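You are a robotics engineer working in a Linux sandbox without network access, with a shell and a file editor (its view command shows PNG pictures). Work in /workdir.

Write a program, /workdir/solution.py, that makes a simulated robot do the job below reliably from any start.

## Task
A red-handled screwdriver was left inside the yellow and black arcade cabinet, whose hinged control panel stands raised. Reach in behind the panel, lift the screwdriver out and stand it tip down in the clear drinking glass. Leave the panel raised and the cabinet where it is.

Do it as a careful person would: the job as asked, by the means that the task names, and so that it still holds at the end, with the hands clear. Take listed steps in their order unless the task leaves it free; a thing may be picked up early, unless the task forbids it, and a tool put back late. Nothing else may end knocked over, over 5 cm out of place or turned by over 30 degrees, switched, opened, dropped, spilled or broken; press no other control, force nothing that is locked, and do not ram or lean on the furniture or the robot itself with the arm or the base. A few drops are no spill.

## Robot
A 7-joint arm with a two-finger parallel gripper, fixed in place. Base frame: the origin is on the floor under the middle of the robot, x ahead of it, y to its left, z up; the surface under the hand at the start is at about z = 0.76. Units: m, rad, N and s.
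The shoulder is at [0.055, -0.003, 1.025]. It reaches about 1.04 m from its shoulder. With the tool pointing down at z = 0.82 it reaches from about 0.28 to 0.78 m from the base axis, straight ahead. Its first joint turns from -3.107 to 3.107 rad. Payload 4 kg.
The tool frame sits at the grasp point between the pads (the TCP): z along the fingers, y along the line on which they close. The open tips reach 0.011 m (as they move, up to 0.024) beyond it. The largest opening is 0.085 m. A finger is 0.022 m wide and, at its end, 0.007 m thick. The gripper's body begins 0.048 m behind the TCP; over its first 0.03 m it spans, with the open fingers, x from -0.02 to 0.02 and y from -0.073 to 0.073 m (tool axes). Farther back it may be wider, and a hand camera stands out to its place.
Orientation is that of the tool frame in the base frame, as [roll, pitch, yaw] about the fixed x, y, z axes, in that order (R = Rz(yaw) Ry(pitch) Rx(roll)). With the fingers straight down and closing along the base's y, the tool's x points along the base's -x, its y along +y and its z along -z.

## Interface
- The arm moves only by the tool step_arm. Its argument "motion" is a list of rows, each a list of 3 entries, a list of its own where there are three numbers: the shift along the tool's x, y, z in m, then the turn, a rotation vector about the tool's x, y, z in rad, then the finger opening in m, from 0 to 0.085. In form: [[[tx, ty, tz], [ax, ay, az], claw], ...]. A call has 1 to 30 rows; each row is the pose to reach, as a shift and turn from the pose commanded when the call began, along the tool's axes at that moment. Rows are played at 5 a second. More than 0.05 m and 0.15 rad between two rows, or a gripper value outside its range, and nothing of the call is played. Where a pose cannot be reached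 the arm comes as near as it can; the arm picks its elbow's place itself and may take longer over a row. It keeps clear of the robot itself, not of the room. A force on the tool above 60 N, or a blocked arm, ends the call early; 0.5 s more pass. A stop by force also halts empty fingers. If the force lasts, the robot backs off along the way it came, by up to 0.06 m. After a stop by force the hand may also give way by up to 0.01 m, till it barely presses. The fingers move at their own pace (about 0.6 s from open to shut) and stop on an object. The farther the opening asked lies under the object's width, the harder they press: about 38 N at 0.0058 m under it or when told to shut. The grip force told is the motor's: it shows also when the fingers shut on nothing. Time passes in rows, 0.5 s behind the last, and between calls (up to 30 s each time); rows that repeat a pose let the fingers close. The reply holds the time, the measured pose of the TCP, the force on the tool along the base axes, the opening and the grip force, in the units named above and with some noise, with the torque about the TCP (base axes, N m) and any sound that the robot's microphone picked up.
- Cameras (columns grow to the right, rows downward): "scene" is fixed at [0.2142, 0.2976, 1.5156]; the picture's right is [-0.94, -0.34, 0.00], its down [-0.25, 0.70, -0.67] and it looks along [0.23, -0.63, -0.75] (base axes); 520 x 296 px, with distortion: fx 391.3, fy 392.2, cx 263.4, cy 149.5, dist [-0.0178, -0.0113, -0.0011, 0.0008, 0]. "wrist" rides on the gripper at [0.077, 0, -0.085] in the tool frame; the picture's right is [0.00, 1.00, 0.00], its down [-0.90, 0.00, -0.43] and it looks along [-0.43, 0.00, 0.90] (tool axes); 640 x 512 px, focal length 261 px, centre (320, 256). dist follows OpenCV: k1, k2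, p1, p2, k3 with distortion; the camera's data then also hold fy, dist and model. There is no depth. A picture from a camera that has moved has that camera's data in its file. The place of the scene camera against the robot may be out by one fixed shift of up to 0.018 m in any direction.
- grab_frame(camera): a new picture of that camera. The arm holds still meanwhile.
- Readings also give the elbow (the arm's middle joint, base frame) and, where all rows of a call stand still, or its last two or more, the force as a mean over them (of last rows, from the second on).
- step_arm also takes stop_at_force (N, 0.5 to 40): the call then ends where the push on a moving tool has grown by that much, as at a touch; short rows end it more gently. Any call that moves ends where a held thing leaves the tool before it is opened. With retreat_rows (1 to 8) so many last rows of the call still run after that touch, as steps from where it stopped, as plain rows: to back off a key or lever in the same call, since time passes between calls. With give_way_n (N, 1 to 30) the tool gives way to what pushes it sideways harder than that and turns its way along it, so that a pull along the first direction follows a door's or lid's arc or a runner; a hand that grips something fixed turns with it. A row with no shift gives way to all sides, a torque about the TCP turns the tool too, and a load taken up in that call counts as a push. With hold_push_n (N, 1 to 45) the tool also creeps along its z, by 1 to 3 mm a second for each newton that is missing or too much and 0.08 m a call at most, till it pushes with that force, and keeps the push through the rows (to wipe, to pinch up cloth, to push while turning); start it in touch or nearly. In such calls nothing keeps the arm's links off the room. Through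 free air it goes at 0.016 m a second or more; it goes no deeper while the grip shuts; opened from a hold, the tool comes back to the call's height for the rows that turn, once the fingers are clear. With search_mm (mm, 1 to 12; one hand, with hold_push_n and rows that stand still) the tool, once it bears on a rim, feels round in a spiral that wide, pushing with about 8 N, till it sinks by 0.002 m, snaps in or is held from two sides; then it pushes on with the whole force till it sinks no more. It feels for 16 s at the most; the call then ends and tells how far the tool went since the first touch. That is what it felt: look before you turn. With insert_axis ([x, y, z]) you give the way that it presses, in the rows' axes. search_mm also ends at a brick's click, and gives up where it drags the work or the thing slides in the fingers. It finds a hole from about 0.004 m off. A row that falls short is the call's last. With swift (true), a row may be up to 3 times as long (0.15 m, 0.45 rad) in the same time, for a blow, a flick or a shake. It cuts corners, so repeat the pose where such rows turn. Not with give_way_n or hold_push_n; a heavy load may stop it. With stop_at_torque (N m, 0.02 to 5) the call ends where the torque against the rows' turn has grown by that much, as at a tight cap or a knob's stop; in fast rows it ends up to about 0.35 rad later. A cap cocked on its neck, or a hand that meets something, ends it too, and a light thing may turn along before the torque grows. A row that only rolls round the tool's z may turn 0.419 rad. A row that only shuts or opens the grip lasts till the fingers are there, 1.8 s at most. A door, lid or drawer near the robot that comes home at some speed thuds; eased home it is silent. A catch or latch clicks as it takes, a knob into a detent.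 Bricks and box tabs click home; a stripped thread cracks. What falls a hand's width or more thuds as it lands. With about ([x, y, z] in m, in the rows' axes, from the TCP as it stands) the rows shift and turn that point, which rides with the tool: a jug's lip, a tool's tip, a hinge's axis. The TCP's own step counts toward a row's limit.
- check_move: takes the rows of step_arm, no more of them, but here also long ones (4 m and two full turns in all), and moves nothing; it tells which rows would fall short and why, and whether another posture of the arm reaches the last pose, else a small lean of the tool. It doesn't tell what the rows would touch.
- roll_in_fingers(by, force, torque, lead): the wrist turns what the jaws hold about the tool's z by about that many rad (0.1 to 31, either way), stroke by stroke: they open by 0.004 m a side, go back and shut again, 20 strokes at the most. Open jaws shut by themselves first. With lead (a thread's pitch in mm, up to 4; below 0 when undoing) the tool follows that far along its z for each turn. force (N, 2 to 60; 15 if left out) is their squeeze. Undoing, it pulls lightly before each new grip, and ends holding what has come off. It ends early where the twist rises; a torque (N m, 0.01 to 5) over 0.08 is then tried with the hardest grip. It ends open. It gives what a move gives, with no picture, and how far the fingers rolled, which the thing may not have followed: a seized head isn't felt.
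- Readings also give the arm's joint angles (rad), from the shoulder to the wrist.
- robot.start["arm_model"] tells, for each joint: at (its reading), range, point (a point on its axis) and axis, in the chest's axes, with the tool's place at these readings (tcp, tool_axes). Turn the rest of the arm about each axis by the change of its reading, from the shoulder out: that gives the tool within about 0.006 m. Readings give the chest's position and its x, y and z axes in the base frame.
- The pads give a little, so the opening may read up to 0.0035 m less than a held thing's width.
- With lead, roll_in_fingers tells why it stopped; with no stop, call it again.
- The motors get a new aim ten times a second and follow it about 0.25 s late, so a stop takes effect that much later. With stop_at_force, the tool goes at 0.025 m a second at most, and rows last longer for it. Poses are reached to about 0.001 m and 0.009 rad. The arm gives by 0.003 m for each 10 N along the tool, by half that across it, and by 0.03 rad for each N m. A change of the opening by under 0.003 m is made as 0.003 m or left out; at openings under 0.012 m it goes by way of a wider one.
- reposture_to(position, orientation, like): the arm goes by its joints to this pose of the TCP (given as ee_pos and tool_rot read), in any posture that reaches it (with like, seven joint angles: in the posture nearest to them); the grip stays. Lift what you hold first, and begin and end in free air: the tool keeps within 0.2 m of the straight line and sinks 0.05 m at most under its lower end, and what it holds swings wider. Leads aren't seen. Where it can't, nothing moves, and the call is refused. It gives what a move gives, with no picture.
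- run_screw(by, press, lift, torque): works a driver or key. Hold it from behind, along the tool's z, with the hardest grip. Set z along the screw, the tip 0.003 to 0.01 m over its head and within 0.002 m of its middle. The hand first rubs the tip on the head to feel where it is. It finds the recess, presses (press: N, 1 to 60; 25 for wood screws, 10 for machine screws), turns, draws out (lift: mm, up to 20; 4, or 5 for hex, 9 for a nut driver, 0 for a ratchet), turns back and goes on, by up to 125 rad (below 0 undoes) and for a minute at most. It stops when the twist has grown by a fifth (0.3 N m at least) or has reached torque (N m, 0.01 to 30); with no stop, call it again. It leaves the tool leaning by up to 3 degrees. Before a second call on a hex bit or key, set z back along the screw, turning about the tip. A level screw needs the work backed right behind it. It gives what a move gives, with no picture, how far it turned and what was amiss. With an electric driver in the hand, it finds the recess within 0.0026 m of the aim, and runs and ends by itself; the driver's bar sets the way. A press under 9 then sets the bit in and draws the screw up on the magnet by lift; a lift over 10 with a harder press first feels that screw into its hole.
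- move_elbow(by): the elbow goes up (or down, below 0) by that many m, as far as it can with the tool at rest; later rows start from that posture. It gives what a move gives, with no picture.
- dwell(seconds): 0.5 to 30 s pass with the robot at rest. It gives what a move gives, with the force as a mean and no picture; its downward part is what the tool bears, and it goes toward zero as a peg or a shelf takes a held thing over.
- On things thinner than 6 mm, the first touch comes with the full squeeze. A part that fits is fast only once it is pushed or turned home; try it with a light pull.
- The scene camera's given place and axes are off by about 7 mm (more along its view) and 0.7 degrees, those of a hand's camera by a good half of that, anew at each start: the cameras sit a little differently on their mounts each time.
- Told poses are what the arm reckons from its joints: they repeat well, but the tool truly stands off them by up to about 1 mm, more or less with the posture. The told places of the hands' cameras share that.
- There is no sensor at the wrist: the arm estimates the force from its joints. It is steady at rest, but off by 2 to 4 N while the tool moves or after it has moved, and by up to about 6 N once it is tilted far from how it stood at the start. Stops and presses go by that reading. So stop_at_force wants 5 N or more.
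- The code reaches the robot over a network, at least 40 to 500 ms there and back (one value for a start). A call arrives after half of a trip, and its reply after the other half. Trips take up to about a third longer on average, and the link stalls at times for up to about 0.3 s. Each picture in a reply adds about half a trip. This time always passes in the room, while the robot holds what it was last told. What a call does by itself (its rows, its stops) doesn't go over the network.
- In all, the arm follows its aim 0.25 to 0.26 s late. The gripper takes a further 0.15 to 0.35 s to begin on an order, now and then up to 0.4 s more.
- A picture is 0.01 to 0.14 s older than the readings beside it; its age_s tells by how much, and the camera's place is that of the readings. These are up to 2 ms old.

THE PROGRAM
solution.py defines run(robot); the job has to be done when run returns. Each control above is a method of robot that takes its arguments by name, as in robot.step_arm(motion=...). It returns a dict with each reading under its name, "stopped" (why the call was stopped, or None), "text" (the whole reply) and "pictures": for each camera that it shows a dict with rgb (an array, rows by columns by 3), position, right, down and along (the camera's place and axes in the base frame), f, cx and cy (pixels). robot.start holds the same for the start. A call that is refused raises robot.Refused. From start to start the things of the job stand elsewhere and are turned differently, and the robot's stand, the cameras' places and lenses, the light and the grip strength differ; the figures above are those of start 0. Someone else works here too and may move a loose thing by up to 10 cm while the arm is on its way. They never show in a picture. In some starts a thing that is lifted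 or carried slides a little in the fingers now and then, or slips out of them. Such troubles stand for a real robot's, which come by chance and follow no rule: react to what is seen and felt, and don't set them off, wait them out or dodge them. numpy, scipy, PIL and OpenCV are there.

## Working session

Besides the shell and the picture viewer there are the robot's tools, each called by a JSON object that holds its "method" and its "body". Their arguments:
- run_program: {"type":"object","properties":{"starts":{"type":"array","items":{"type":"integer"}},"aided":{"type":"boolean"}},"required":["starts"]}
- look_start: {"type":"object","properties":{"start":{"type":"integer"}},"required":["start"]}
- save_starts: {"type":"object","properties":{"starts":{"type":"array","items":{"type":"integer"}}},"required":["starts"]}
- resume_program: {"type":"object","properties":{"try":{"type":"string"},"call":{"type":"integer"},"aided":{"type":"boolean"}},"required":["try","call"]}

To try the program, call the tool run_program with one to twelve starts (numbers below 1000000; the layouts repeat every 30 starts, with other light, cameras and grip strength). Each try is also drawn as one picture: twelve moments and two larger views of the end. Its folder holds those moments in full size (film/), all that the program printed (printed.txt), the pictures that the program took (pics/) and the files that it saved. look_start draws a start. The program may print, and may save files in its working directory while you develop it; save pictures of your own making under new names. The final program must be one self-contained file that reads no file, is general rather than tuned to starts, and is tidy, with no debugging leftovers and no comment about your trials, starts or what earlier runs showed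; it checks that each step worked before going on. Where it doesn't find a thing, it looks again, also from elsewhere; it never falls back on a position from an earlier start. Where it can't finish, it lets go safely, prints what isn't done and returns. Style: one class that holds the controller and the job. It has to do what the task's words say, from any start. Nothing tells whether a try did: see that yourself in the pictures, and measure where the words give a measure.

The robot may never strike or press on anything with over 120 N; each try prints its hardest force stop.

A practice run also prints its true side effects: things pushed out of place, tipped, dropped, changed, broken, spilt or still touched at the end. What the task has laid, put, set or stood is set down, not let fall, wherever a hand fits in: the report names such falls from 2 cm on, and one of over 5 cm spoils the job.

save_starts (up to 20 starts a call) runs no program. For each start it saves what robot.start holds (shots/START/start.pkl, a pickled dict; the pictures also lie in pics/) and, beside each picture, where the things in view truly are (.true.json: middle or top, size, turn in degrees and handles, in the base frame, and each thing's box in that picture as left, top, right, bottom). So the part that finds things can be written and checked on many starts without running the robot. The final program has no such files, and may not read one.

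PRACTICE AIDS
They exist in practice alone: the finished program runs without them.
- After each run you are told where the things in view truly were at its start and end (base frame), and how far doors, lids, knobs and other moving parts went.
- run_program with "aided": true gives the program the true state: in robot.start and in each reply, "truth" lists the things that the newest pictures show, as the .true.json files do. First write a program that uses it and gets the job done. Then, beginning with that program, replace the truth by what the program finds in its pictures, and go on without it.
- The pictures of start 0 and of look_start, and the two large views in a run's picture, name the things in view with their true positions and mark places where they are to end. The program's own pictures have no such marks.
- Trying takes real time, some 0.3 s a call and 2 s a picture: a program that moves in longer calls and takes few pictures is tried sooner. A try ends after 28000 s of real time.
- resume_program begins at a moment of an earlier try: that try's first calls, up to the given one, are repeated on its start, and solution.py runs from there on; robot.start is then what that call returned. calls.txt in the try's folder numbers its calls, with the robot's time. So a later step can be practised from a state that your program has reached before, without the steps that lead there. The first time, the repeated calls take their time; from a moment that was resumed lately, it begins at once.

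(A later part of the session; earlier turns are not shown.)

```bash
cd /workdir; sed -n 1,520p dev/job.py
```

```text
"""Lift the screwdriver out of the arcade cabinet and stand it tip down in the glass.

Behind the raised panel the hand can only pinch the screwdriver by its neck, and from that
hold the tip cannot reach the bottom of the glass. So the screwdriver is laid on the table
and taken again by the end of its handle.

Units are m and rad. A pose is (position, rotation matrix); a screwdriver is (rear end, unit
vector to the tip). Cabinet coordinates are u (inward from the panel's hinge), v (to the left
along the hinge) and the height z.
"""
from contextlib import suppress
from functools import lru_cache

import cv2
import numpy as np
from numpy.linalg import norm
from scipy import ndimage, optimize
from scipy.spatial.transform import Rotation

UP = np.array([0.0, 0.0, 1.0])
TABLE = 0.76
FAR = 0.06  # clearances beyond this are all alike

# The robot.
SHOULDER = np.array([0.06, 0.0, 1.025])
UPPER_ARM, FOREARM, WRIST, REACH = 0.4208, 0.3143, 0.3095, 0.729
MAST = np.array([-0.06, 0.17])
PAD = 0.011  # half the width of a finger
EMPTY, WIDEST = 0.0012, 0.085  # openings
LENS = np.array([0.077, 0.0, -0.0855])
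LENS_AXES = np.array([[0, -0.9026, -0.4305], [1, 0, 0], [0, -0.4305, 0.9026]])
MOUNT_SPREAD = np.repeat([0.0025, 0.004], 3)  # how far the camera may sit off that: shift and turn
POSE_SPREAD = np.repeat([0.0004, 0.001], 3)  # how far the tool may stand off its told pose
FINGER_ROW = 278  # the fingers hide the wrist picture below this row

# The screwdriver: radius along its length, from the rear end.
LENGTH, RED_FROM, RED_TO, BELLY, SLOPE = 0.134, 0.003, 0.074, 0.024, 0.05
PROFILE = np.array([(0, 0.009), (0.003, 0.0108), (0.012, 0.012), (0.022, 0.0126), (0.032, 0.0123),
                    (0.04, 0.0118), (0.045, 0.0103), (0.05, 0.0077), (0.055, 0.0073), (0.065, 0.0079),
                    (0.074, 0.008), (0.0741, 0.0015), (0.134, 0.0022)]).T
SHRINK = 0.35  # pixels by which its red outline lies inside the true one
HANDLE_HOLD, HANDLE_PITCH = 0.02, 0.55
HOLDS = {HANDLE_HOLD: 0.0, 0.062: 0.001, 0.069: 0.001, 0.09: 0.002}  # place: clearance it costs

# The glass.
RIM_HEIGHT, RIM_RADIUS, GLASS_BOTTOM = TABLE + 0.092, 0.0378, TABLE + 0.012

# The cabinet's solids: an outline in (u, z) and its extent in v.
CABINET_FLOOR = 0.783
WALL = [(-0.008, 0.76), (-0.008, 0.836), (0.002, 0.843), (0.057, 0.866), (0.11, 0.888),
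        (0.128, 0.903), (0.14, 0.988), (0.155, 1.078), (0.128, 1.1), (0.122, 1.157),
        (0.223, 1.157), (0.223, 0.76)]
LATCH = [(0.112, 0.874), (0.13, 0.882), (0.13, 0.86), (0.112, 0.86)]
SPEAKER = [(0.068, 0.79), (0.068, 0.83), (0.108, 0.83), (0.108, 0.79)]
SOLIDS = [
    ([(-0.003, 0.822), (-0.0257, 0.9645), (-0.0306, 0.9636), (-0.008, 0.821)], -0.163, 0.163),  # panel
    ([(0.0042, 0.9246), (0.0121, 0.8769), (-0.011, 0.873), (-0.019, 0.921)], 0.054, 0.1142),  # its switch box
    ([(-0.025, 0.91), (-0.082, 0.903), (-0.078, 0.873), (-0.015, 0.88)], 0.068, 0.1),  # joystick
    ([(-0.002, 0.934), (0.01, 0.862), (-0.026, 0.856), (-0.038, 0.928)], -0.128, -0.022),  # buttons
    ([(0.008, 0.76), (0.008, 0.822), (-0.012, 0.822), (-0.012, 0.76)], -0.165, 0.165),  # front board
    ([(0.1287, 0.8827), (0.1335, 0.9133), (0.159, 1.075), (0.131, 1.103), (0.13, 1.155),
      (0.223, 1.155), (0.223, 0.8827)], -0.165, 0.165),  # screen and marquee
    (WALL, 0.1635, 0.1775), (WALL, -0.1775, -0.1635),
    (LATCH, 0.142, 0.165), (LATCH, -0.165, -0.142),
    (SPEAKER, 0.146, 0.165), (SPEAKER, -0.165, -0.146)]
FIELD_LOW, FIELD_HIGH, FIELD_STEP = np.array([-0.15, -0.24, 0.74]), np.array([0.29, 0.24, 1.22]), 0.002

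# Its paint. Faces across it: (u, z) to (u, z), extent in v, yellow or black.
PAINTED_FACES = [
    ((-0.01, 0.83), (-0.029, 0.955), 0.008, 0.042, True), ((-0.027, 0.942), (-0.029, 0.957), 0.05, 0.155, True),
    ((-0.014, 0.86), (-0.023, 0.915), 0.07, 0.13, False), ((-0.01, 0.83), (-0.029, 0.955), -0.155, -0.01, False),
    ((-0.024, 0.955), (-0.006, 0.84), 0.008, 0.045, True), ((-0.024, 0.955), (-0.006, 0.84), 0.125, 0.155, True),
    ((-0.024, 0.955), (-0.006, 0.84), -0.155, -0.01, False), ((0.138, 0.925), (0.157, 1.05), -0.135, 0.135, False),
    ((0.131, 0.893), (0.133, 0.903), 0.008, 0.155, True), ((0.131, 0.893), (0.133, 0.903), -0.155, -0.008, False),
    ((0.137, 0.92), (0.157, 1.05), 0.155, 0.155, True), ((0.06, 0.783), (0.115, 0.783), 0.06, 0.14, False),
    ((0.145, 1.155), (0.185, 1.155), 0.008, 0.155, True), ((0.145, 1.155), (0.185, 1.155), -0.155, -0.008, False),
    ((0.01, 0.845), (0.052, 0.863), 0.171, 0.171, True), ((0.068, 0.87), (0.11, 0.888), 0.171, 0.171, False)]
# Patches on both side walls: extent in u, extent in z, yellow or black.
PAINTED_SIDES = [
    (0.11, 0.21, 0.78, 0.803, True), (0.015, 0.05, 0.812, 0.838, True), (0.19, 0.215, 0.81, 0.84, True),
    (0.16, 0.21, 1.013, 1.027, True), (0.15, 0.19, 0.905, 0.95, True), (0.15, 0.215, 0.862, 0.875, False),
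    (0.175, 0.215, 0.978, 0.99, False), (0.16, 0.215, 1.052, 1.062, False), (0.065, 0.095, 0.855, 0.868, False)]
# Straight edges of the yellow paint: from, to, and the direction in which the yellow lies.
PANEL_EDGES = [
    ((-0.0306, 0.008, 0.9636), (-0.0306, 0.155, 0.9636), (1, 0, 0)),
    ((-0.0257, 0.008, 0.9645), (-0.0257, 0.155, 0.9645), (-1, 0, 0)),
    ((-0.0058, -0.0005, 0.8405), (-0.0246, -0.0005, 0.9578), (0, 1, 0)),
    ((-0.0107, 0.1625, 0.871), (-0.0246, 0.1625, 0.9578), (0, -1, 0))]
BODY_EDGES = [
    ((0.1287, 0.01, 0.8827), (0.1287, 0.135, 0.8827), (0, 0, 1)),
    ((0.1355, 0.008, 0.9133), (0.1355, 0.135, 0.9133), (-1, 0, -1)),
    ((0.1294, -0.0005, 0.8864), (0.1341, -0.0005, 0.9096), (0, 1, 0)),
    ((0.1373, 0.1459, 0.925), (0.158, 0.1459, 1.057), (0, 1, 0)),
    ((0.0081, 0.008, 0.8216), (0.0081, 0.045, 0.8216), (-1, 0, 0)),
    ((0.0119, 0.1775, 0.8435), (0.0512, 0.1775, 0.8621), (0, -1, 0)),
    ((0.0119, -0.1775, 0.8435), (0.0512, -0.1775, 0.8621), (0, 1, 0)),
    ((0.0574, 0.167, 0.8651), (0.0574, 0.174, 0.8651), (-1, 0, 0)),
    ((0.0574, -0.167, 0.8651), (0.0574, -0.174, 0.8651), (-1, 0, 0))]

MAP_STEP = 0.005
MAP = np.stack(np.mgrid[-1:1:MAP_STEP, -1:1:MAP_STEP], axis=-1)  # cells of the table's plane


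# ---------------------------------------------------------------------------------- geometry

def unit(v):
    return v / norm(v, axis=-1, keepdims=True)


def turn(rotvec):
    return Rotation.from_rotvec(rotvec).as_matrix()


def rotvec(matrix):
    return Rotation.from_matrix(matrix).as_rotvec()


def azimuth(v):
    return np.arctan2(v[1], v[0])


def level(angle):
    """The horizontal unit vector of that azimuth."""
    return np.array([np.cos(angle), np.sin(angle), 0.0])


def attitude(angles):
    """Tool axes for (heading of its x, roll about that, pitch); straight down for no roll and pitch."""
    return Rotation.from_euler("ZXY", np.multiply(angles, [1, 1, -1])).as_matrix() * [1, -1, -1]


def triad(first, second):
    """Right-handed axes that start with one vector and have another in their first two's plane."""
    third = unit(np.cross(first, second))
    return np.column_stack([first, np.cross(third, first), third])


def span(a, b, step):
    """Evenly spaced points from a to b."""
    return np.linspace(a, b, int(np.ceil(norm(np.subtract(b, a)) / step)) + 1)


def on_plane(xy, height):
    return np.concatenate([xy, np.full_like(xy[..., :1], height)], axis=-1)


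def both(a, b):
    """Signed distance to where two shapes at right angles overlap, from the distances to each."""
    return np.hypot(np.maximum(a, 0), np.maximum(b, 0)) + np.minimum(np.maximum(a, b), 0)


def cabinet_field():
    """Signed distance to the cabinet on a grid in its own coordinates."""
    u, v, z = (np.arange(a, b, FIELD_STEP, dtype=np.float32) for a, b in zip(FIELD_LOW, FIELD_HIGH))
    field = np.full((len(u), len(v), len(z)), FAR, np.float32)
    for outline, v0, v1 in SOLIDS:
        outline = np.float32(outline) * 1000
        flat = np.float32([[-cv2.pointPolygonTest(outline, (a, b), True) for b in (1000 * z).tolist()]
                           for a in (1000 * u).tolist()]) / 1000
        np.minimum(field, both(flat[:, None], np.maximum(v0 - v, v - v1)[:, None]), out=field)
    return field


def cabinet_paint():
    """Points on the cabinet, their outward normals and whether they are yellow."""
    rows = [(u, v, z, a[1] - b[1], 0, b[0] - a[0], yellow) for a, b, v0, v1, yellow in PAINTED_FACES
            for u, z in span(a, b, 0.025) for v in span(v0, v1, 0.025)]
    rows += [(u, side * 0.1775, z, 0, side, 0, yellow) for u0, u1, z0, z1, yellow in PAINTED_SIDES
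             for u in span(u0, u1, 0.025) for z in span(z0, z1, 0.025) for side in (1, -1)]
    rows = np.array(rows)
    return rows[:, :3], unit(rows[:, 3:6]), rows[:, 6] > 0


def radius(s):
    return np.interp(s, *PROFILE)


def driver_distance(points, driver, first=0.0, last=LENGTH):
    """Signed distance to the screwdriver, or to a stretch of it."""
    rear, axis = driver
    s = (points - rear) @ axis
    across = norm(points - rear - s[..., None] * axis, axis=-1)
    return both(across - radius(np.clip(s, first, last)), np.maximum(first - s, s - last))


def driver_points(driver):
    """Points on the surface of the screwdriver."""
    rear, axis = driver
    s = span(0, LENGTH, 0.005)[:, None, None]
    angles = np.arange(12) * np.pi / 6
    ring = np.column_stack([np.cos(angles), np.sin(angles)]) @ triad(axis, np.roll(axis, 1) - 0.1)[:, 1:].T
    return (rear + s * axis + radius(s) * ring).reshape(-1, 3)


def finger_tip(claw):
    """How far the fingers reach beyond the TCP."""
    return np.interp(claw, [0.024, 0.045, 0.065, WIDEST], [0.024, 0.022, 0.0175, 0.011])


@lru_cache(maxsize=None)
def hand_points(opening):
    """Points on the hand and wrist in tool coordinates. The opening and the outlines are in mm."""
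    def slab(outline, half, across):
        ring = np.vstack([span(a, b, 4)[:-1] for a, b in zip(outline, outline[1:] + outline[:1])])
        return np.vstack([np.insert(ring, across, t, axis=1) for t in span(-half, half, 8)])

    y, z = opening / 2, 1000 * finger_tip(opening / 1000)
    knuckle = [np.interp(opening, [0, 24, 45, 85], k) for k in ([63, 66, 68, 69.5], [-62, -68, -75, -87])]
    finger = np.vstack([
        slab([(y, z), (y + 7, z), (y + 13.5, z - 6), (y + 13.5, z - 38), (y, z - 38)], 11, 0),
        slab([(y + 13.5, z - 38), (y + 30, z - 44), (y + 32.5, z - 49), knuckle,
              np.subtract(knuckle, 6), (40, -88)], 14, 0),
        slab([(y + 3, z - 45), (y + 14, z - 50), (24, -76), (8, -76)], 19.5, 0)])
    wrist = [(r * np.cos(a), r * np.sin(a), -depth) for a in np.arange(36) * np.pi / 18
             for r, depths in ((37.5, range(101, 245, 8)), (48, range(250, 360, 15))) for depth in depths]
    return np.vstack([
        finger, finger * [1, -1, 1], wrist,
        slab([(-20, -48), (20, -48), (42.5, -83), (37, -101), (-37, -101), (-42.5, -83)], 15, 0),
        slab([(-57, -82), (-33, -82), (-33, -118), (-57, -118)], 17, 1),
        slab([(99, -104), (89, -83), (66, -93), (76, -114)], 13, 1),
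        slab([(37, -117), (70, -102), (74, -111), (37, -127)], 5, 1),
        slab([(37, -141), (80, -141), (80, -166), (37, -166)], 45, 1)]) / 1000


def posture(pose):
    """With the elbow up: shoulder-to-wrist vector, bend of the wrist and angle of the last joint."""
    position, axes = pose
    arm = position - WRIST * axes[:, 2] - SHOULDER
    cosine = (arm @ arm + FOREARM ** 2 - UPPER_ARM ** 2) / (2 * norm(arm) * FOREARM)
    rise = np.arcsin(arm[2] / norm(arm)) - np.arccos(np.clip(cosine, -1, 1))
    forearm = (np.cos(rise) * level(azimuth(arm)) + np.sin(rise) * UP) @ axes
    return arm, np.arccos(np.clip(forearm[2], -1, 1)), azimuth(forearm)


def strain(pose):
    """Roughly by how much a pose lies outside those that the arm takes with ease."""
    arm, bend, roll = posture(pose)
    mast = norm(np.linspace(SHOULDER, SHOULDER + arm, 8)[:, :2] - MAST, axis=1).min()
    return np.maximum(0, [norm(arm) - REACH, 0.29 - norm(arm), 0.22 - norm(arm[:2]), 0.1 * (0.11 - mast),
                          0.05 * (0.35 - bend), 0.05 * (bend - 1.9), 0.05 * (abs(roll) - 2.65)]).sum()


def to_polar(pose, last_joint):
    """A pose as (azimuth, radius, height, roll, tilt vector) about the arm's first axis."""
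    position, axes = pose[0] - SHOULDER, pose[1]
    axes = turn(-azimuth(position) * UP) @ axes
    normal = np.cross(axes[:, 2], UP)
    tilt = normal / (norm(normal) + 1e-12) * np.arctan2(norm(normal), -axes[2, 2])
    roll = azimuth(turn(-tilt) @ axes[:, 0])
    roll += 2 * np.pi * round((last_joint - roll) / (2 * np.pi))
    return np.r_[azimuth(position), norm(position[:2]), pose[0][2], roll, tilt]


def from_polar(polar):
    """The pose back from to_polar, drawn in where the arm would not reach it."""
    outward = level(polar[0])
    axes = turn(polar[0] * UP) @ turn(polar[4:]) @ attitude([polar[3], 0, 0])
    position = on_plane(SHOULDER[:2], polar[2]) + polar[1] * outward
    arm = position - WRIST * axes[:, 2] - SHOULDER
    excess = max(0.0, norm(arm) - REACH - 0.002)
    return position - outward * excess * norm(arm) / max(arm @ outward, 0.1), axes


def cheapest(options):
    """Of (cost, choice) pairs, the choice with the least cost; None if there are none."""
    return min(options, key=lambda option: option[0], default=(0, None))[1]


def raised(pose, by):
    return pose[0] + by * UP, pose[1]


def sample(image, pixels):
    """The image's values at (column, row) places; 0 outside it."""
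    return ndimage.map_coordinates(image, [pixels[..., 1], pixels[..., 0]], order=1)


def yellowness(rgb):
    r, g, b = np.moveaxis(rgb.astype(np.float32), 2, 0)
    return (r + g) / 2 - b - 0.7 * abs(r - g)


def softened(errors, size):
    """Errors bounded to about that size, so that outliers don't pull a fit."""
    return size * np.arctan(errors / size)


class ScrewdriverJob:
    """The controller and the job. A step that cannot be done raises RuntimeError."""

    def __init__(self, robot):
        self.robot = robot
        self.state = robot.start
        self.pose = self.measured_pose()
        self.claw = min(self.state["opening"], WIDEST)
        self.field = cabinet_field()
        self.mount = np.zeros(6)  # how the wrist camera truly sits: shift and turn
        self.cabinet = None  # x and y of its origin, and its heading
        self.glass = None  # x and y of its middle
        self.driver = None  # the screwdriver where it was last seen lying
        self.held = None  # the screwdriver in tool coordinates, while it is held
        self.bare = np.zeros(MAP.shape[:2], bool)  # where the table was seen to be bare

    # ------------------------------------------------------------------------------ moving

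    def measured_pose(self):
        return np.array(self.state["ee_pos"]), Rotation.from_euler("xyz", self.state["tool_rot"]).as_matrix()

    def follow(self, poses, guard=None):
        """Move through the poses, with guard stopping at that force. Tell whether the last was reached."""
        steps = []
        for (p0, r0), (p1, r1) in zip([self.pose] + poses, poses):
            spin = rotvec(r0.T @ r1)
            count = int(max(norm(p1 - p0) / 0.04, norm(spin) / 0.12)) + 1
            steps += [(p0 + t * (p1 - p0), r0 @ turn(t * spin)) for t in np.arange(1, count + 1) / count]
        for first in range(0, len(steps), 24):
            part, (p0, r0) = steps[first:first + 24], self.pose
            rows = [[((p - p0) @ r0).tolist(), rotvec(r0.T @ r).tolist(), self.claw] for p, r in part]
            self.state = self.robot.step_arm(motion=rows + rows[-1:], **({"stop_at_force": guard} if guard else {}))
            (p0, r0), (p1, r1) = part[-1], self.measured_pose()
            if self.state["opening"] < EMPTY:
                self.held = None
            spin = rotvec(r0.T @ r1)
            if self.state["stopped"] or norm(p1 - p0) > 0.006 or norm(spin) > 0.04:
                self.pose = p1, r1
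                return False
            self.pose = (p0 + p1) / 2, r0 @ turn(spin / 2)
        return True

    def set_claw(self, opening):
        self.claw = float(min(opening, WIDEST))
        for _ in range(2):
            self.state = self.robot.step_arm(motion=[[[0, 0, 0], [0, 0, 0], self.claw]])

    def body(self, claw=None):
        """Points on the hand and what it holds, in tool coordinates."""
        hand = hand_points(round(1000 * min(self.state["opening"] if claw is None else claw, WIDEST)))
        return hand if self.held is None else np.vstack([hand, driver_points(self.held)])

    def in_cabinet(self, points):
        return (points - on_plane(self.cabinet[:2], 0)) @ turn(self.cabinet[2] * UP)

    def from_cabinet(self, points, cabinet=None):
        cabinet = self.cabinet if cabinet is None else cabinet
        return np.asarray(points) @ turn(-cabinet[2] * UP) + on_plane(cabinet[:2], 0)

    def cabinet_distance(self, points):
        if self.cabinet is None:
            return np.full(points.shape[:-1], FAR)
        cells = np.moveaxis((self.in_cabinet(points) - FIELD_LOW) / FIELD_STEP, -1, 0)
        return ndimage.map_coordinates(self.field, cells, float, order=1, cval=FAR)

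    def distance(self, points):
        """Distance of points from the cabinet and the glass."""
        result = self.cabinet_distance(points)
        if self.glass is not None:
            side = norm(points[..., :2] - self.glass, axis=-1) - RIM_RADIUS - 0.001
            result = np.minimum(result, both(side, points[..., 2] - RIM_HEIGHT))
        return result

    def clearance(self, pose, body):
        return self.distance(body @ pose[1].T + pose[0]).min()

    def plan_route(self, goal):
        """Poses along the clearest of several swings about the arm's first axis; None if all are blocked."""
        start = to_polar(self.pose, self.state["joint angles"][6])
        end = to_polar(goal, posture(goal)[2])
        routes = [[start, end]]
        for height in (max(start[2], end[2]), 1.0, 1.06, 1.12):
            for reach in (1.0, 0.5, 0.38):
                up = [np.r_[c[:2], max(c[2], height), c[3:]] for c in (start, end)]
                inward = [np.r_[c[0], min(c[1], reach), c[2:]] for c in up]
                routes.append([start, up[0], *inward, up[1], end])
        body, scale, options = self.body(), np.array([0.6, 1, 1, 0.3, 0.3, 0.3, 0.3]), []
        least = min(0.008, self.clearance(self.pose, body) - 0.001)
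        for route in routes:
            poses = [from_polar(c / scale) for a, b in zip(route, route[1:])
                     for c in span(a * scale, b * scale, 0.02)[1:]] + [goal]
            gaps = np.array([self.clearance(pose, body) for pose in poses])
            if gaps.min() > least:
                effort = sum(1e-5 + 0.003 * strain(pose) for pose in poses)
                options.append((np.sum(np.maximum(0, 0.04 - gaps) ** 2) + effort, poses))
        return cheapest(options)

    def travel(self, goal):
        """Go to a pose through free air. Tell whether it was reached."""
        for _ in range(2):
            poses = self.plan_route(goal)
            if poses and self.follow(poses):
                return True
            if self.state["stopped"]:
                break
        return False

    # ----------------------------------------------------------------------------- looking

    def look(self, camera="wrist"):
        """A new picture, with the pose of the tool if the camera rides on it."""
        view = dict(self.robot.grab_frame(camera=camera)["pictures"][camera])
        view["axes"] = np.column_stack([view["right"], view["down"], view["along"]])
        if camera == "wrist":
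            view["tool"] = np.array(self.state["ee_pos"]), view["axes"] @ LENS_AXES.T
        return view

    def camera(self, view, mount=None):
        """Place and axes of the camera that took a picture."""
        if "tool" not in view:
            return view["position"], view["axes"]
        mount = self.mount if mount is None else mount
        position, axes = view["tool"]
        return position + axes @ (LENS + mount[:3]), view["axes"] @ turn(mount[3:])

    def project(self, view, points, mount=None):
        place, axes = self.camera(view, mount)
        local = (points - place) @ axes
        return local[..., :2] / np.maximum(local[..., 2:], 1e-4) * view["f"] + [view["cx"] - 0.5, view["cy"] - 0.5]

    def rays(self, view, pixels):
        local = on_plane((pixels - [view["cx"] - 0.5, view["cy"] - 0.5]) / view["f"], 1.0)
        return unit(local @ self.camera(view)[1].T)

    @staticmethod
    def shown(view, pixels, margin=6):
        """Which pixels lie in the part of a wrist picture that the fingers leave open."""
        return ((pixels > margin) & (pixels < [view["rgb"].shape[1] - margin, FINGER_ROW])).all(axis=-1)

    def look_at(self, target, eye, heading):
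        """A picture of the target from near eye, its top toward heading; None if there is no safe place."""
        body = self.body()

        def pose(x):
            axes = attitude(x[3:] + [heading, 0, 0])
            return eye + x[:3] - axes @ LENS, axes

        def misfit(x):
            position, axes = pose(x)
            seen = unit((target - eye - x[:3]) @ axes @ LENS_AXES)
            return np.r_[x / [0.04, 0.04, 0.03, 0.2, 0.6, 0.6], (seen[:2] - [0, -0.3]) / [0.3, 0.12],
                         strain((position, axes)) / 0.001, max(0, 0.04 - self.clearance((position, axes), body)) / 0.003]

        goal = pose(optimize.least_squares(misfit, np.zeros(6), x_scale=0.05, max_nfev=40).x)
        return self.look() if self.clearance(goal, body) > 0.025 and self.travel(goal) else None

    # ------------------------------------------------------------------------- the cabinet

    def match_paint(self, views):
        """The cabinet pose whose yellow and black paint best matches the pictures."""
        points, normals, yellow = cabinet_paint()
        evidence = []
        for view in views:
            r, g, b = np.moveaxis(view["rgb"].astype(np.float32), 2, 0)
            gold = np.clip((g - b) / (r + 25) / 0.2 - 1, 0, 1) * (g < 1.05 * r) * (g > 0.55 * r)
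            black = np.clip((0.5 - view["rgb"].max(axis=2) / np.percentile(view["rgb"], 92)) / 0.15, 0, 1)
            maps = [cv2.GaussianBlur(np.float32(m), (0, 0), 2.5) for m in (gold - 0.25, 0.6 * black * (1 - gold) - gold - 0.2)]
            evidence.append([m[:FINGER_ROW] if "tool" in view else m for m in maps])

        def score(places, heading, every=1):
            total, axes = 0, turn(heading * UP)
            spots = on_plane(places, 0.0)[:, None] + points[::every] @ axes.T
            for view, maps in zip(views, evidence):
                facing = (unit(self.camera(view)[0] - spots) * (normals[::every] @ axes.T)).sum(axis=2)
                weight, pixels = np.clip(2 * facing, 0, 1), np.float32(self.project(view, spots))
                parts = [(cv2.remap(m, pixels[:, c].copy(), None, cv2.INTER_NEAREST) * weight[:, c]).sum(axis=1)
                         / weight[:, c].sum(axis=1).clip(15 / every) for m, c in zip(maps, (yellow[::every], ~yellow[::every]))]
                total = total + parts[0] + parts[1] + np.minimum(*parts)
            return total

        def best(places, headings, every):
            options = []
            for heading in headings:
                facing = places[places @ level(heading)[:2] > 0]
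                if len(facing):
                    scores = score(facing, heading, every)
                    options.append((scores.max(), facing[scores.argmax()], heading))
            return sorted(options, key=lambda option: -option[0])

        grid = MAP[::4, ::4].reshape(-1, 2)
        options = best(grid[abs(norm(grid, axis=1) - 0.72) < 0.28], np.radians(np.arange(-180, 180, 10)), 3)[:8]
        near = np.mgrid[-4:5, -4:5].reshape(2, -1).T
        for step in (0.007, 0.002):
            options = [best(place + step * near, heading + 7 * step * np.arange(-2, 3), 1)[0] for _, place, heading in options]
        _, place, heading = max(options, key=lambda option: option[0])
        return np.r_[place, heading]

    def in_sight(self, view, points):
        """Which points no part of the cabinet hides from the camera."""
        toward = unit(self.camera(view)[0] - points)
        lines = points[..., None, :] + toward[..., None, :] * np.arange(0.012, 0.3, 0.003)[:, None]
        return self.cabinet_distance(lines).min(axis=-1) > 0.0003

    def expected_edges(self, view, edges):
        """Points on the edges that a picture should show, their pixels, and normals toward the yellow."""
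        model, along, side = np.array([(p, unit(np.subtract(b, a)), toward) for a, b, toward in edges
                                       for p in span(a, b, 0.006)]).transpose(1, 0, 2)
        pixels = self.project(view, self.from_cabinet(model))
        along, side = (self.project(view, self.from_cabinet(model + 1e-3 * d)) - pixels for d in (along, side))
        normal = unit(along[:, ::-1] * [1, -1] + 1e-9)
        normal *= np.sign((normal * side).sum(axis=1, keepdims=True))
        visible = self.shown(view, pixels) & self.in_sight(view, self.from_cabinet(model))
        return model[visible], pixels[visible], normal[visible]

    def match_edges(self, view):
        """The pose, within some 5 cm of the present one, at which the cabinet's edges best match a picture."""
        model, _, normal = self.expected_edges(view, PANEL_EDGES + BODY_EDGES)
        down, right = np.gradient(cv2.GaussianBlur(yellowness(view["rgb"]), (0, 0), 2)[:FINGER_ROW])
        places = self.cabinet[:2] + 0.003 * np.mgrid[-18:19, -18:19].reshape(2, -1).T
        options = []
        for heading in self.cabinet[2] + 0.015 * np.arange(-7, 8):
            pixels = self.project(view, on_plane(places, 0)[:, None] + model @ turn(-heading * UP))
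            scores = np.tanh((sample(right, pixels) * normal[:, 0] + sample(down, pixels) * normal[:, 1]) / 8).sum(axis=1)
            options.append((scores.max(), *places[scores.argmax()], heading))
        return np.array(max(options)[1:])

    def find_edges(self, view, edges, reach):
        """Search that many pixels across the edges: model points, found pixels, normals, share found."""
        model, pixels, normal = self.expected_edges(view, edges)
        offsets = np.arange(-reach - 1, reach + 1.01, 0.25)
        strips = pixels[:, None] + offsets[:, None] * normal[:, None]
        gold, along = yellowness(view["rgb"]), normal[:, None, ::-1] * [1, -1]
        profile = sum(sample(gold, strips + k * along) for k in (-1, 0, 1)) / 3
```

```bash
cd /workdir; sed -n 520,1100p dev/job.py
```

```text
        profile = sum(sample(gold, strips + k * along) for k in (-1, 0, 1)) / 3
        rise = profile[:, 8:] - profile[:, :-8]
        peak, top = rise.argmax(axis=1), rise.max(axis=1)
        weight = np.maximum(rise - 0.6 * top[:, None], 1e-9) * (abs(np.arange(rise.shape[1]) - peak[:, None]) < 8)
        found = (top > 25) & (peak > 0) & (peak < rise.shape[1] - 1)
        pixels += (weight @ offsets[4:-4] / weight.sum(axis=1))[:, None] * normal
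        return model[found], pixels[found], normal[found], found.sum() / max(len(model), 4 * len(edges))

    def fit_cabinet(self, views):
        """Fit the cabinet's pose and the wrist camera's mount to the edges. Tell whether they match."""
        spread = np.r_[MOUNT_SPREAD, np.tile(POSE_SPREAD, len(views))]
        x = np.r_[self.cabinet, self.mount, np.zeros(6 * len(views))]
        for reach in (10, 5, 3):
            edges = [self.find_edges(view, PANEL_EDGES + BODY_EDGES, reach) for view in views]

            def errors(y):
                return np.concatenate([
                    ((self.project(view, self.from_cabinet(model, y[:3]), mount) - pixels) * normal).sum(axis=1)
                    for view, mount, (model, pixels, normal, _) in zip(views, y[3:9] + y[9:].reshape(-1, 6), edges)])

            x = optimize.least_squares(lambda y: np.r_[softened(errors(y), reach / 3), y[3:] / spread], x,
                                       x_scale=0.001, max_nfev=20).x
            self.cabinet, self.mount = x[:3], x[3:9]
        return all(self.edges_match(view, PANEL_EDGES + BODY_EDGES) for view in views)

    def edges_match(self, view, edges):
        return self.find_edges(view, edges, 3)[3] > 0.55

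    def go_to_lookout(self, bearing):
        """Draw the hand in and up, with its camera looking outward."""
        axes = attitude([bearing, 0, 0.7])
        return self.travel((SHOULDER + 0.4 * level(bearing) + 0.21 * UP - axes @ LENS, axes))

    def find_cabinet(self):
        """Find the cabinet from afar, then measure it from above."""
        polar = to_polar(self.pose, self.state["joint angles"][6])
        self.travel(from_polar(np.r_[polar[0], min(polar[1], 0.38), max(polar[2], 1.1), polar[3:]]))
        bearing = azimuth(self.match_paint([self.look("scene")])[:2] - SHOULDER[:2])
        lookouts = []
        for aside in (0, 0.4, -0.4, 1.0, -1.0, 1.7, -1.7):
            self.cabinet, self.mount = None, np.zeros(6)
            if self.go_to_lookout(np.clip(bearing + aside, -1.8, 1.6)):
                lookouts.append(self.look())
                self.cabinet = self.match_paint(lookouts[-3:] + [self.look("scene")])
                self.cabinet = self.match_edges(lookouts[-1])
                if self.fit_cabinet(lookouts[-1:]) and self.survey_cabinet(lookouts[-1:]):
                    return
        raise RuntimeError("the cabinet was not found")

    def look_at_cabinet(self, eye, aside=0.0):
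        target = self.from_cabinet([0.06, 0.04, 0.85])
        return self.look_at(target, self.from_cabinet(eye), azimuth(target - SHOULDER) + aside)

    def survey_cabinet(self, views):
        """Add pictures with the camera turned several ways, which tells its errors from the cabinet's pose."""
        for eye, aside in (((0, 0.06, 1.15), 0), ((0.03, 0.02, 1.12), 1.3), ((0.05, 0.03, 1.1), 0), ((0.04, 0.08, 1.09), -1.3)):
            view = self.look_at_cabinet(eye, aside)
            if view:
                views = views + [view]
                if not self.fit_cabinet(views):
                    return False
        return len(views) > 3

    def check_cabinet(self):
        """Confirm that the cabinet stands where it did, with its panel raised."""
        for eye in ((-0.06, 0.06, 1.17), (0, 0.06, 1.15), (0.03, 0.0, 1.12)):
            view = self.look_at_cabinet(eye)
            if view and self.edges_match(view, BODY_EDGES) and self.edges_match(view, PANEL_EDGES):
                return
        raise RuntimeError("the cabinet was not seen in its place with the panel raised")

    # --------------------------------------------------------------- the glass and the table

    def see_glass(self, view):
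        """The middle of the glass's rim, a thin dark ring at a known height; None if it doesn't show."""
        grey = cv2.GaussianBlur(view["rgb"].astype(np.float32).mean(axis=2), (0, 0), 0.6) + 10
        lines = np.clip(1 - grey / cv2.morphologyEx(grey, cv2.MORPH_CLOSE, np.ones((7, 7))), 0, 0.15)
        lines[FINGER_ROW:] = 0
        step = 0.002
        plane = np.stack(np.mgrid[-0.45:0.45:step, -0.45:0.45:step], axis=-1) + self.camera(view)[0][:2]
        off = abs(norm(np.mgrid[-25:26, -25:26], axis=0) * step - RIM_RADIUS)
        ring, beside = off < 0.0015, (off > 0.004) & (off < 0.009)
        votes = cv2.filter2D(sample(lines, self.project(view, on_plane(plane, RIM_HEIGHT))), -1, ring / ring.sum() - beside / beside.sum())
        peaks = np.flatnonzero(votes == ndimage.maximum_filter(votes, 9))
        spokes = np.array([level(a)[:2] for a in np.arange(72) * np.pi / 36])
        radii = RIM_RADIUS + np.arange(-24, 25) * 0.00025
        options = []
        for middle in plane.reshape(-1, 2)[peaks[np.argsort(-votes.flat[peaks])[:6]]]:
            circle = np.r_[middle, RIM_RADIUS]
            for _ in range(2):
                pixels = self.project(view, on_plane(circle[:2] + spokes[:, None] * radii[:, None], RIM_HEIGHT))
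                profile, shown = sample(grey, pixels) + 1, self.shown(view, pixels).all(axis=1)
                dip = 1 - profile[:, 12:-12] / np.minimum(profile[:, :-24], profile[:, 24:])
                darkest = np.maximum(dip - 0.6 * dip.max(axis=1, keepdims=True), 1e-9)
                reach = darkest @ radii[12:-12] / darkest.sum(axis=1)
                rim = (circle[:2] + spokes * reach[:, None])[shown & (dip.max(axis=1) > 0.15)]

                def errors(c):
                    return (norm(rim - c[:2], axis=1) - c[2]) / 0.001

                circle = optimize.least_squares(lambda c: np.r_[softened(errors(c), 1), (c[2] - RIM_RADIUS) / 0.0004],
                                                circle, x_scale=0.001).x
            matched = np.sum(abs(errors(circle)) < 1)
            if matched > max(26, 0.7 * shown.sum()) and abs(circle[2] - RIM_RADIUS) < 0.002:
                options.append((-matched, circle[:2]))
        return cheapest(options)

    def note_table(self, view):
        """Mark where a picture shows the bare white table."""
        pixels = self.project(view, on_plane(MAP, TABLE))
        shown = self.shown(view, pixels)
        rgb = np.stack([sample(cv2.blur(view["rgb"][..., k], (3, 3)), pixels[shown]) for k in range(3)], axis=1) + 1.0
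        bright = rgb.mean(axis=1)
        self.bare[shown] |= (bright > 0.7 * np.percentile(bright, 85)) & (np.ptp(rgb, axis=1) < 0.22 * bright)

    def look_down(self, place, height):
        eye = on_plane(place, height)
        return self.look_at(on_plane(place, TABLE + 0.05), eye, azimuth(eye - SHOULDER))

    def search_places(self):
        """Places on the table in front of the cabinet, the nearest to it first."""
        front = self.cabinet[:2] - SHOULDER[:2]
        for reach in (max(0.38, norm(front) - 0.22), 0.38, 0.6):
            for aside in (0.1, 0.7, -0.5):
                yield (SHOULDER + reach * level(min(azimuth(front) + aside, 1.75)))[:2]

    def find_glass(self):
        """Find the glass, and confirm it in a closer picture. Gives that picture."""
        for place in ([] if self.glass is None else [self.glass]) + list(self.search_places()):
            for height in (1.17, 1.11):
                view = self.look_down(place, height)
                found = self.see_glass(view) if view else None
                if view:
                    self.note_table(view)
                if found is None:
                    break
                if norm(found - place) < 0.008:
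                    self.glass = found
                    return view
                place = found
        raise RuntimeError("the glass was not found")

    # --------------------------------------------------------------- seeing the screwdriver

    def red_outlines(self, view):
        """The outlines of the red patches in a picture, as rays from the camera."""
        rgb = cv2.resize(cv2.GaussianBlur(view["rgb"].astype(np.float32), (0, 0), 0.6), None, fx=2, fy=2)
        r, g, b = np.moveaxis(rgb, 2, 0)
        red = np.maximum(r - np.maximum(g, b) - np.maximum(g - b, 0), 0)
        disc = [cv2.getStructuringElement(cv2.MORPH_ELLIPSE, (size, size)) for size in (5, 7, 9)]
        core = np.uint8((red > 0.33 * r) & (red > 28))
        red = cv2.morphologyEx(red, cv2.MORPH_CLOSE, disc[1])
        mask = cv2.dilate(core, disc[1]) * (red > 0.5 * cv2.dilate(red, disc[2]))
        mask = cv2.morphologyEx(cv2.morphologyEx(mask, cv2.MORPH_CLOSE, disc[2]), cv2.MORPH_OPEN, disc[2])
        return [self.rays(view, (contour[::len(contour) // 80, 0] - 0.5) / 2)
                for contour in cv2.findContours(mask, cv2.RETR_EXTERNAL, cv2.CHAIN_APPROX_NONE)[0] if len(contour) > 100]

    def fit_driver(self, view, rays, guess, prior):
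        """Fit the handle to an outline, with prior(driver) as further misfits. Gives the share unexplained and the driver."""
        place, middle = self.camera(view)[0], guess[0] + 0.04 * guess[1]
        across = triad(guess[1], middle - place)[:, 1:]
        depths = (rays @ (middle - place))[:, None] + np.arange(-0.05, 0.05, 0.0008)
        points = place + depths[..., None] * rays[:, None]
        pixel = norm(middle - place) / view["f"]

        def driver(x):
            axis = unit(guess[1] + across @ x[3:] / 0.04)
            return middle + x[:3] - 0.04 * axis, axis

        def errors(x):
            return (driver_distance(points, driver(x), RED_FROM, RED_TO).min(axis=1) + SHRINK * pixel) / max(pixel, 0.0006)

        x = np.zeros(5)
        for soft in (4.0, 0.8):
            x = optimize.least_squares(lambda y: np.r_[softened(errors(y), soft), prior(driver(y))], x,
                                       x_scale=0.001, max_nfev=20, xtol=1e-3).x
        return np.mean(abs(errors(x)) > 1), driver(x)

    def see_driver(self, view):
        """The screwdriver lying in the cabinet or on the table; None if it doesn't show."""
        place, options = self.camera(view)[0], []
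        for rays in self.red_outlines(view):
            if rays[:, 2].max() > -0.3:
                continue
            for floor in (CABINET_FLOOR, TABLE):
                height = floor + radius(BELLY)
                outline = place + rays * ((height - place[2]) / rays[:, 2:])
                u, v, _ = self.in_cabinet(outline.mean(axis=0))
                if 0 < u < 0.22 and abs(v) < 0.17:
                    break
            middle = outline.mean(axis=0)
            axes = np.linalg.svd(outline - middle, full_matrices=False)[2]
            length, width, _ = np.ptp(outline @ axes.T, axis=0)
            if not (0.04 < length < 0.11 and 0.014 < width < 0.045 and self.in_sight(view, middle)):
                continue

            def lying(driver):
                return [(driver[0][2] + BELLY * driver[1][2] - height) / 0.001, (driver[1][2] + SLOPE) / 0.02]

            for axis in unit(np.array([axes[0], -axes[0]]) - SLOPE * UP):
                options.append(self.fit_driver(view, rays, (middle - 0.037 * axis, axis), lying))
        return cheapest([option for option in options if option[0] < 0.4])

    def see_near(self, view, guesses, slack):
        """The screwdriver, clear of the fingers, about where one of the guesses has it; None if it doesn't show.

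        slack is how far it may be off: along its axis, across it at the handle and across it at the tip.
        """
        options = []
        for outline in self.red_outlines(view):
            rays = outline[self.shown(view, self.project(view, self.camera(view)[0] + outline))]
            for rear, axis in guesses:
                def prior(driver):
                    handle, tip = (driver[0] - rear + np.outer([HANDLE_HOLD, LENGTH], driver[1] - axis)) @ triad(axis, UP)
                    return np.r_[handle[0] / slack[0], handle[1:] / slack[1], tip[1:] / slack[2]]

                if len(rays) > 25 and unit(rays.mean(axis=0)) @ unit(rear + 0.05 * axis - self.camera(view)[0]) > 0.98:
                    options.append(self.fit_driver(view, rays, (rear, axis), prior))
        return cheapest([option for option in options if option[0] < 0.45])

    def stands_in_glass(self, view):
        """Whether a picture shows the screwdriver tip down in the glass, leaning on its rim."""
        bottom, guesses = on_plane(self.glass, GLASS_BOTTOM), []
        for bearing in np.arange(8) * np.pi / 4:
            axis = -np.cos(0.55) * UP - np.sin(0.55) * level(bearing)
            guesses.append((bottom - 0.028 * level(bearing) - LENGTH * axis, axis))
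        seen = self.see_near(view, guesses, (0.005, 0.01, 0.01))
        if seen is None:
            return False
        tip = seen[0] + LENGTH * seen[1] - bottom
        return seen[1][2] < -0.7 and norm(tip[:2]) < RIM_RADIUS + 0.008 and abs(tip[2]) < 0.02

    def find_driver(self, likely):
        """Look for the screwdriver where it is likely to be, then in the cabinet, then over the table."""
        places = [(p[:2], 1.06) for p in likely]
        places += [(self.from_cabinet([u, v, 0])[:2], 1.1) for u, v in ((0.06, 0.04), (0.04, -0.06), (0.02, 0.11))]
        for place, height in places + [(p, 1.17) for p in self.search_places()]:
            for _ in range(2):
                view = self.look_down(place, height)
                seen = self.see_driver(view) if view else None
                if seen is None:
                    break
                if height <= 1.1 and norm(seen[0][:2] - place) < 0.12:
                    self.driver = seen
                    return
                place, height = (seen[0] + 0.04 * seen[1])[:2], 1.04
        raise RuntimeError("the screwdriver was not found")

    # ------------------------------------------------------------------------------ grasping

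    @staticmethod
    def grasp_pose(driver, hold, angles, gap):
        """Pose and opening for a grasp at that place, turned by (skew, roll, pitch), the tips just off the floor."""
        rear, axis = driver
        axes = attitude(np.add(angles, [azimuth(axis), 0, 0]))
        s = np.linspace(0, LENGTH, 68)
        local, r = np.outer(s - hold, axis @ axes), radius(s)
        between = abs(local[:, 0]) < PAD + r * abs(axis @ axes[:, 1])
        low, high = (local[:, 1] - r)[between].min(), (local[:, 1] + r)[between].max()
        claw = min(high - low + 2 * gap, WIDEST)
        middle = rear + hold * axis + axes[:, 1] * (low + high) / 2
        lowest = min(finger_tip(w) * axes[2, 2] - PAD * abs(axes[2, 0]) - (w / 2 + 0.007) * abs(axes[2, 1])
                     for w in (claw, 2 * radius(hold)))
        floor = rear[2] + BELLY * axis[2] - radius(BELLY)
        advance = (floor + 0.0015 - lowest - middle[2]) / axes[2, 2]
        return (middle + advance * axes[:, 2], axes), claw, finger_tip(0) + advance

    def plan_grasp(self, driver):
        """The best hold, its angles and its gap; the end of the handle if there is room."""
        def cost(angles, hold, gap):
            pose, claw, depth = self.grasp_pose(driver, hold, angles, gap)
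            room = min(self.clearance(pose, self.body(claw)), 0.015)
            awkward = 0.002 * abs(np.sin(angles[0])) + 0.002 * abs(angles[1]) + 0.001 * abs(angles[2] - HANDLE_PITCH)
            return HOLDS[hold] + awkward + strain(pose) + 2 * max(0, 0.004 - depth) - room

        options = []
        for hold, gap, flip in [(HANDLE_HOLD, 0.009, 0)] + [(h, 0.0045, f) for f in (0, np.pi) for h in HOLDS]:
            bounds = [(flip - 0.56, flip + 0.56), (-0.35, 0.35), (-0.6, 0.75)]
            fit = optimize.differential_evolution(cost, bounds, (hold, gap), maxiter=30, popsize=10, seed=0, polish=False)
            options.append((fit.fun, (hold, fit.x, gap)))
            if fit.fun < -0.01:
                break
        return cheapest(options)

    def way_out(self, start, angles, body, top, driver=None):
        """Poses from a grasp upward, bent to keep the body clear of everything, the driver included if given."""
        heights = start[2] + np.r_[np.arange(8) * 0.005, np.arange(0.04, top - start[2], 0.01)]
        scale, rises = np.array([1000, 1000, 100, 100, 100]), 1000 * np.diff(heights)[:, None]
        first = np.r_[start[:2], angles] * scale

        def distance(points):
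            others = self.distance(points)
            return 1000 * (others if driver is None else np.minimum(others, 3 * driver_distance(points, driver)))

        def unpack(y):
            x = np.vstack([first, y.reshape(-1, 5)])
            return x, np.column_stack([x[:, :2] / 1000, heights]), attitude(x[:, 2:] / 100)

        def cost(y):
            x, places, axes = unpack(y)
            levers = body @ axes.transpose(0, 2, 1)
            crowding = np.exp(-distance(levers + places[:, None]) / 0.7)
            total = crowding.sum(axis=1)
            nearness = 10 * total ** (0.7 / 4)
            i, k = np.nonzero(crowding > 1e-3 * total[:, None])
            close = levers[i, k] + places[i]
            push = np.column_stack([distance(close - e) - distance(close + e) for e in 0.0005 * np.eye(3)]) / 0.001
            push *= (crowding[i, k] * nearness[i] / total[i] / 4)[:, None]
            arm = places - WRIST * axes[:, :, 2] - SHOULDER
            stretch = 1000 * np.maximum(norm(arm, axis=1) - REACH, 0)
            force = 100 * stretch[:, None] * unit(arm)
            torque = np.cross(-WRIST * axes[:, :, 2], force)
            np.add.at(force, i, push)
            np.add.at(torque, i, np.cross(levers[i, k], push))
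            ahead = np.array([level(a) for a in x[:, 2] / 100])
            gradient = np.column_stack([force[:, :2], torque[:, 2], (torque * ahead).sum(axis=1),
                                        (torque * axes[:, :, 1]).sum(axis=1)]) / scale
            slant = np.diff(x, axis=0) / rises
            gradient[1:] += 0.3 * slant
            gradient[:-1] -= 0.3 * slant
            return nearness.sum() + 0.05 * stretch @ stretch + 0.15 * np.sum(slant ** 2 * rises), gradient[1:].ravel()

        fit = optimize.minimize(cost, np.tile(first, len(rises)), jac=True, method="L-BFGS-B",
                                options={"maxiter": 60, "ftol": 1e-4})
        return list(zip(*unpack(fit.x)[1:]))

    def still_lies(self, tolerance):
        """Look again; tell whether the screwdriver lies where it did, and note where it does if not."""
        (rear, axis), seen = self.driver, self.see_driver(self.look())
        if seen:
            shifts = (seen[0] - rear + np.outer([BELLY, RED_TO], seen[1] - axis)) @ triad(axis, UP)
            if (abs(shifts) < [2 * tolerance, np.inf, tolerance]).all():
                return True
        self.driver = seen
        return False

    def back_out(self, way):
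        self.follow([pose for pose in way if pose[0][2] > self.pose[0][2]], guard=15)

    def pick_up(self):
        """Grasp the screwdriver where it was seen and lift it clear. If that works, it is then held."""
        driver = self.driver
        hold, angles, gap = self.plan_grasp(driver)
        (position, axes), claw, _ = self.grasp_pose(driver, hold, angles, gap)
        angles = angles + [azimuth(driver[1]), 0, 0]
        covered = self.cabinet_distance(position + np.outer(span(0, 0.2, 0.02), UP)).min() < FAR
        top = 1.04 if covered else position[2] + 0.16
        way = self.way_out(position, angles, self.body(claw), top, driver)
        if min(self.clearance(pose, self.body(claw)) for pose in way) < 0.002:
            raise RuntimeError("there is no room to grasp the screwdriver")
        self.set_claw(claw)
        if not self.travel(way[-1]):
            return
        if not (self.follow(way[:11:-1], guard=8) and self.still_lies(0.0018)):
            return self.back_out(way)
        self.driver = None
        self.follow(way[11::-1], guard=8)
        if self.pose[0][2] > position[2] + 0.004:
            return self.back_out(way)
        self.set_claw(0.0)
        if abs(self.state["opening"] - 2 * radius(hold)) > 0.006 or self.state["opening"] < EMPTY:
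            self.set_claw(claw)
            return self.back_out(way)
        position, axes = self.measured_pose()
        axis = unit(driver[1] @ axes * [1, 0, 1])
        self.held = (driver[0] + hold * driver[1] - position) @ axes * [1, 0, 1] - hold * axis, axis
        way = self.way_out(way[0][0], angles, self.body(), top)
        if not self.follow(way[1:], guard=10):
            self.back_out(way)

    def check_hold(self, view):
        """Measure how the screwdriver sits in the fingers. Tell whether it was seen there."""
        position, axes = view["tool"]
        seen = self.see_near(view, [(position + axes @ self.held[0], axes @ self.held[1])], (0.01, 0.001, 0.005))
        if seen:
            self.held = (seen[0] - position) @ axes, seen[1] @ axes
        return seen is not None

    def let_go(self, opening):
        self.held = None
        self.set_claw(opening)
        self.follow([raised(self.pose, 0.08)], guard=10)

    # ------------------------------------------------------------------------- laying it down

    def plan_lay_down(self):
        """A pose that lays the held screwdriver on bare table, where its handle can be taken; None if none."""
        labels, _ = ndimage.label(ndimage.binary_opening(self.bare, iterations=3))
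        around = labels[(norm(MAP - self.glass, axis=2) < 0.2) & (labels > 0)]
        if not around.size:
            return None
        room = ndimage.distance_transform_edt(labels == np.bincount(around).argmax()) * MAP_STEP
        body, (rear, axis) = self.body(), self.held
        flat = triad(unit(level(0) - SLOPE * UP), -UP) @ triad(axis, UP).T
        height = TABLE + 0.0005 - (body @ flat[2]).min()
        places = MAP[::4, ::4][room[::4, ::4] > 0.04]
        headings = np.arange(24) * np.pi / 12
        costs = []
        for heading in headings:
            stations = places[:, None] + np.outer(span(0, LENGTH, 0.03) - HANDLE_HOLD, level(heading)[:2])
            margin = np.minimum(sample(room.T, (stations + 1) / MAP_STEP), norm(stations - self.glass, axis=2) - 0.07).min(axis=1)
            costs.append(0.15 * norm(places - self.pose[0][:2], axis=1) - np.minimum(margin, 0.06) + (margin < 0.03))
        best = 0.5, None
        for h, p in zip(*np.unravel_index(np.argsort(costs, axis=None), np.shape(costs))):
            if costs[h][p] >= best[0]:
                break
            axes = turn(headings[h] * UP) @ flat
            pose = on_plane(places[p] - (axes @ (rear + HANDLE_HOLD * axis))[:2], height), axes
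            regrasp = on_plane(places[p], TABLE + 0.025), attitude([headings[h], 0, HANDLE_PITCH])
            cost = costs[h][p] + 10 * sum(strain(raised(q, by)) for q in (pose, regrasp) for by in (0, 0.16))
            if cost < best[0]:
                cost += 5 * sum(max(0, 0.05 - self.clearance(q, body)) for q in (pose, regrasp))
                best = min(best, (cost, pose), key=lambda option: option[0])
        return best[1]

    def lay_down(self):
        """Lay the held screwdriver on the table."""
        for place in self.search_places():
            pose = self.plan_lay_down() if self.held else None
            view = self.look_down(place, 1.17) if self.held and not pose else None
            if view:
                self.note_table(view)
            if pose and self.travel(raised(pose, 0.2)) and self.held:
                view, before = self.look(), driver_points(self.held)
                self.check_glass(view)
                self.check_hold(view)
                slid = norm(driver_points(self.held) - before, axis=1).max() > 0.012
                if not slid and self.clearance(pose, self.body()) > 0.02 and self.follow([raised(pose, 0.03)]):
                    self.follow([raised(pose, -0.001)], guard=6)
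                    return self.let_go(self.state["opening"] + 0.022)
        if self.held:
            raise RuntimeError("no place was reached to lay the screwdriver down")

    # ----------------------------------------------------------------- standing it in the glass

    def check_glass(self, view):
        """Note where a picture shows the glass. Tell whether it does."""
        seen = self.see_glass(view)
        if seen is None or norm(seen - self.glass) > 0.13:
            return False
        self.glass = seen
        return True

    def tip_in_glass(self, axes, height):
        """The pose that holds the tip so high over the glass's bottom, the handle coming down next to the rim."""
        pointing = axes @ self.held[1]
        aside = unit(pointing[:2]) * (0.08 * norm(pointing[:2]) / -pointing[2] - 0.022) * (height < 0.08)
        return on_plane(self.glass + aside, GLASS_BOTTOM + height) - axes @ (self.held[0] + LENGTH * self.held[1]), axes

    def plan_insertion(self):
        """Tool axes with which the tip reaches the bottom, the hand clear of the rim; None if there are none."""
        hand, options = hand_points(45), []
        for lean in (0.42, 0.28):
            for bearing in np.arange(36) * np.pi / 18:
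                axes = triad(-np.cos(lean) * UP - np.sin(lean) * level(bearing), level(bearing)) @ triad(self.held[1], UP).T
                inside, over = self.tip_in_glass(axes, 0), self.tip_in_glass(axes, 0.11)
                if self.clearance(inside, hand) > 0.005:
                    crowding = sum(max(0, 0.04 - self.clearance(*a)) for a in ((over, hand), (inside, hand[hand[:, 2] < -0.06])))
                    change = norm(rotvec(self.pose[1].T @ axes))
                    options.append((strain(inside) + strain(over) + crowding + 0.002 * change - 0.01 * lean, axes))
        return cheapest(options)

    def stand_in_glass(self):
        """Lower the screwdriver into the glass and let go, if it is held so that this can be done."""
        for _ in range(6):
            axes = self.plan_insertion() if self.held else None
            if axes is None:
                return
            over = self.tip_in_glass(axes, 0.11)
            if not (self.travel(over) and self.held):
                continue
            view = self.look()
            if not self.check_hold(view):
                return
            if not self.check_glass(view):
                self.find_glass()
            elif norm(self.tip_in_glass(axes, 0.11)[0] - over[0]) < 0.02 and self.lower_tip(axes):
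                return self.let_go(0.045)

    def lower_tip(self, axes):
        """From over the glass to its bottom, with a look halfway. Comes up again unless it gets there."""
        over, hand = self.tip_in_glass(axes, 0.11), hand_points(45)
        if self.follow([over, self.tip_in_glass(axes, 0.045)], guard=6) and self.held:
            view = self.look()
            if self.check_glass(view) and self.check_hold(view):
                inside = self.tip_in_glass(axes, 0)
                if norm((inside[0] - self.pose[0])[:2]) < 0.015 and self.clearance(inside, hand) > 0.002:
                    self.follow([inside], guard=6)
                    if self.held and self.pose[0][2] < inside[0][2] + 0.012:
                        return True
        self.follow([over], guard=15)
        return False

    # ------------------------------------------------------------------------------- the job

    def move_driver(self):
        """Pick the screwdriver up and bring it on, until a picture shows it standing in the glass."""
        likely = []
        for _ in range(30):
            if not self.driver:
                self.find_driver(likely)
            self.pick_up()
            self.stand_in_glass()
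            self.lay_down()
            likely = [self.pose[0]]
            if norm(self.pose[0][:2] - self.glass) < 0.1 and self.stands_in_glass(self.find_glass()):
                return
        raise RuntimeError("the screwdriver could not be brought into the glass")

    def give_up(self):
        """Put down what is held, on the table or else on what lies under it, and lift the hand clear."""
        with suppress(RuntimeError):
            self.lay_down()
        if self.held:
            self.follow([raised(self.pose, TABLE - self.pose[0][2])], guard=6)
            self.let_go(self.state["opening"] + 0.008)

    def run(self):
        try:
            self.set_claw(0.04)
            self.find_cabinet()
            self.find_glass()
            self.move_driver()
            print("The screwdriver stands tip down in the glass.")
            self.check_cabinet()
            print("The cabinet stands in its place with the panel raised.")
        except (RuntimeError, self.robot.Refused) as problem:
            print(f"Not done: {problem}.")
            self.give_up()


def run(robot):
    ScrewdriverJob(robot).run()
```

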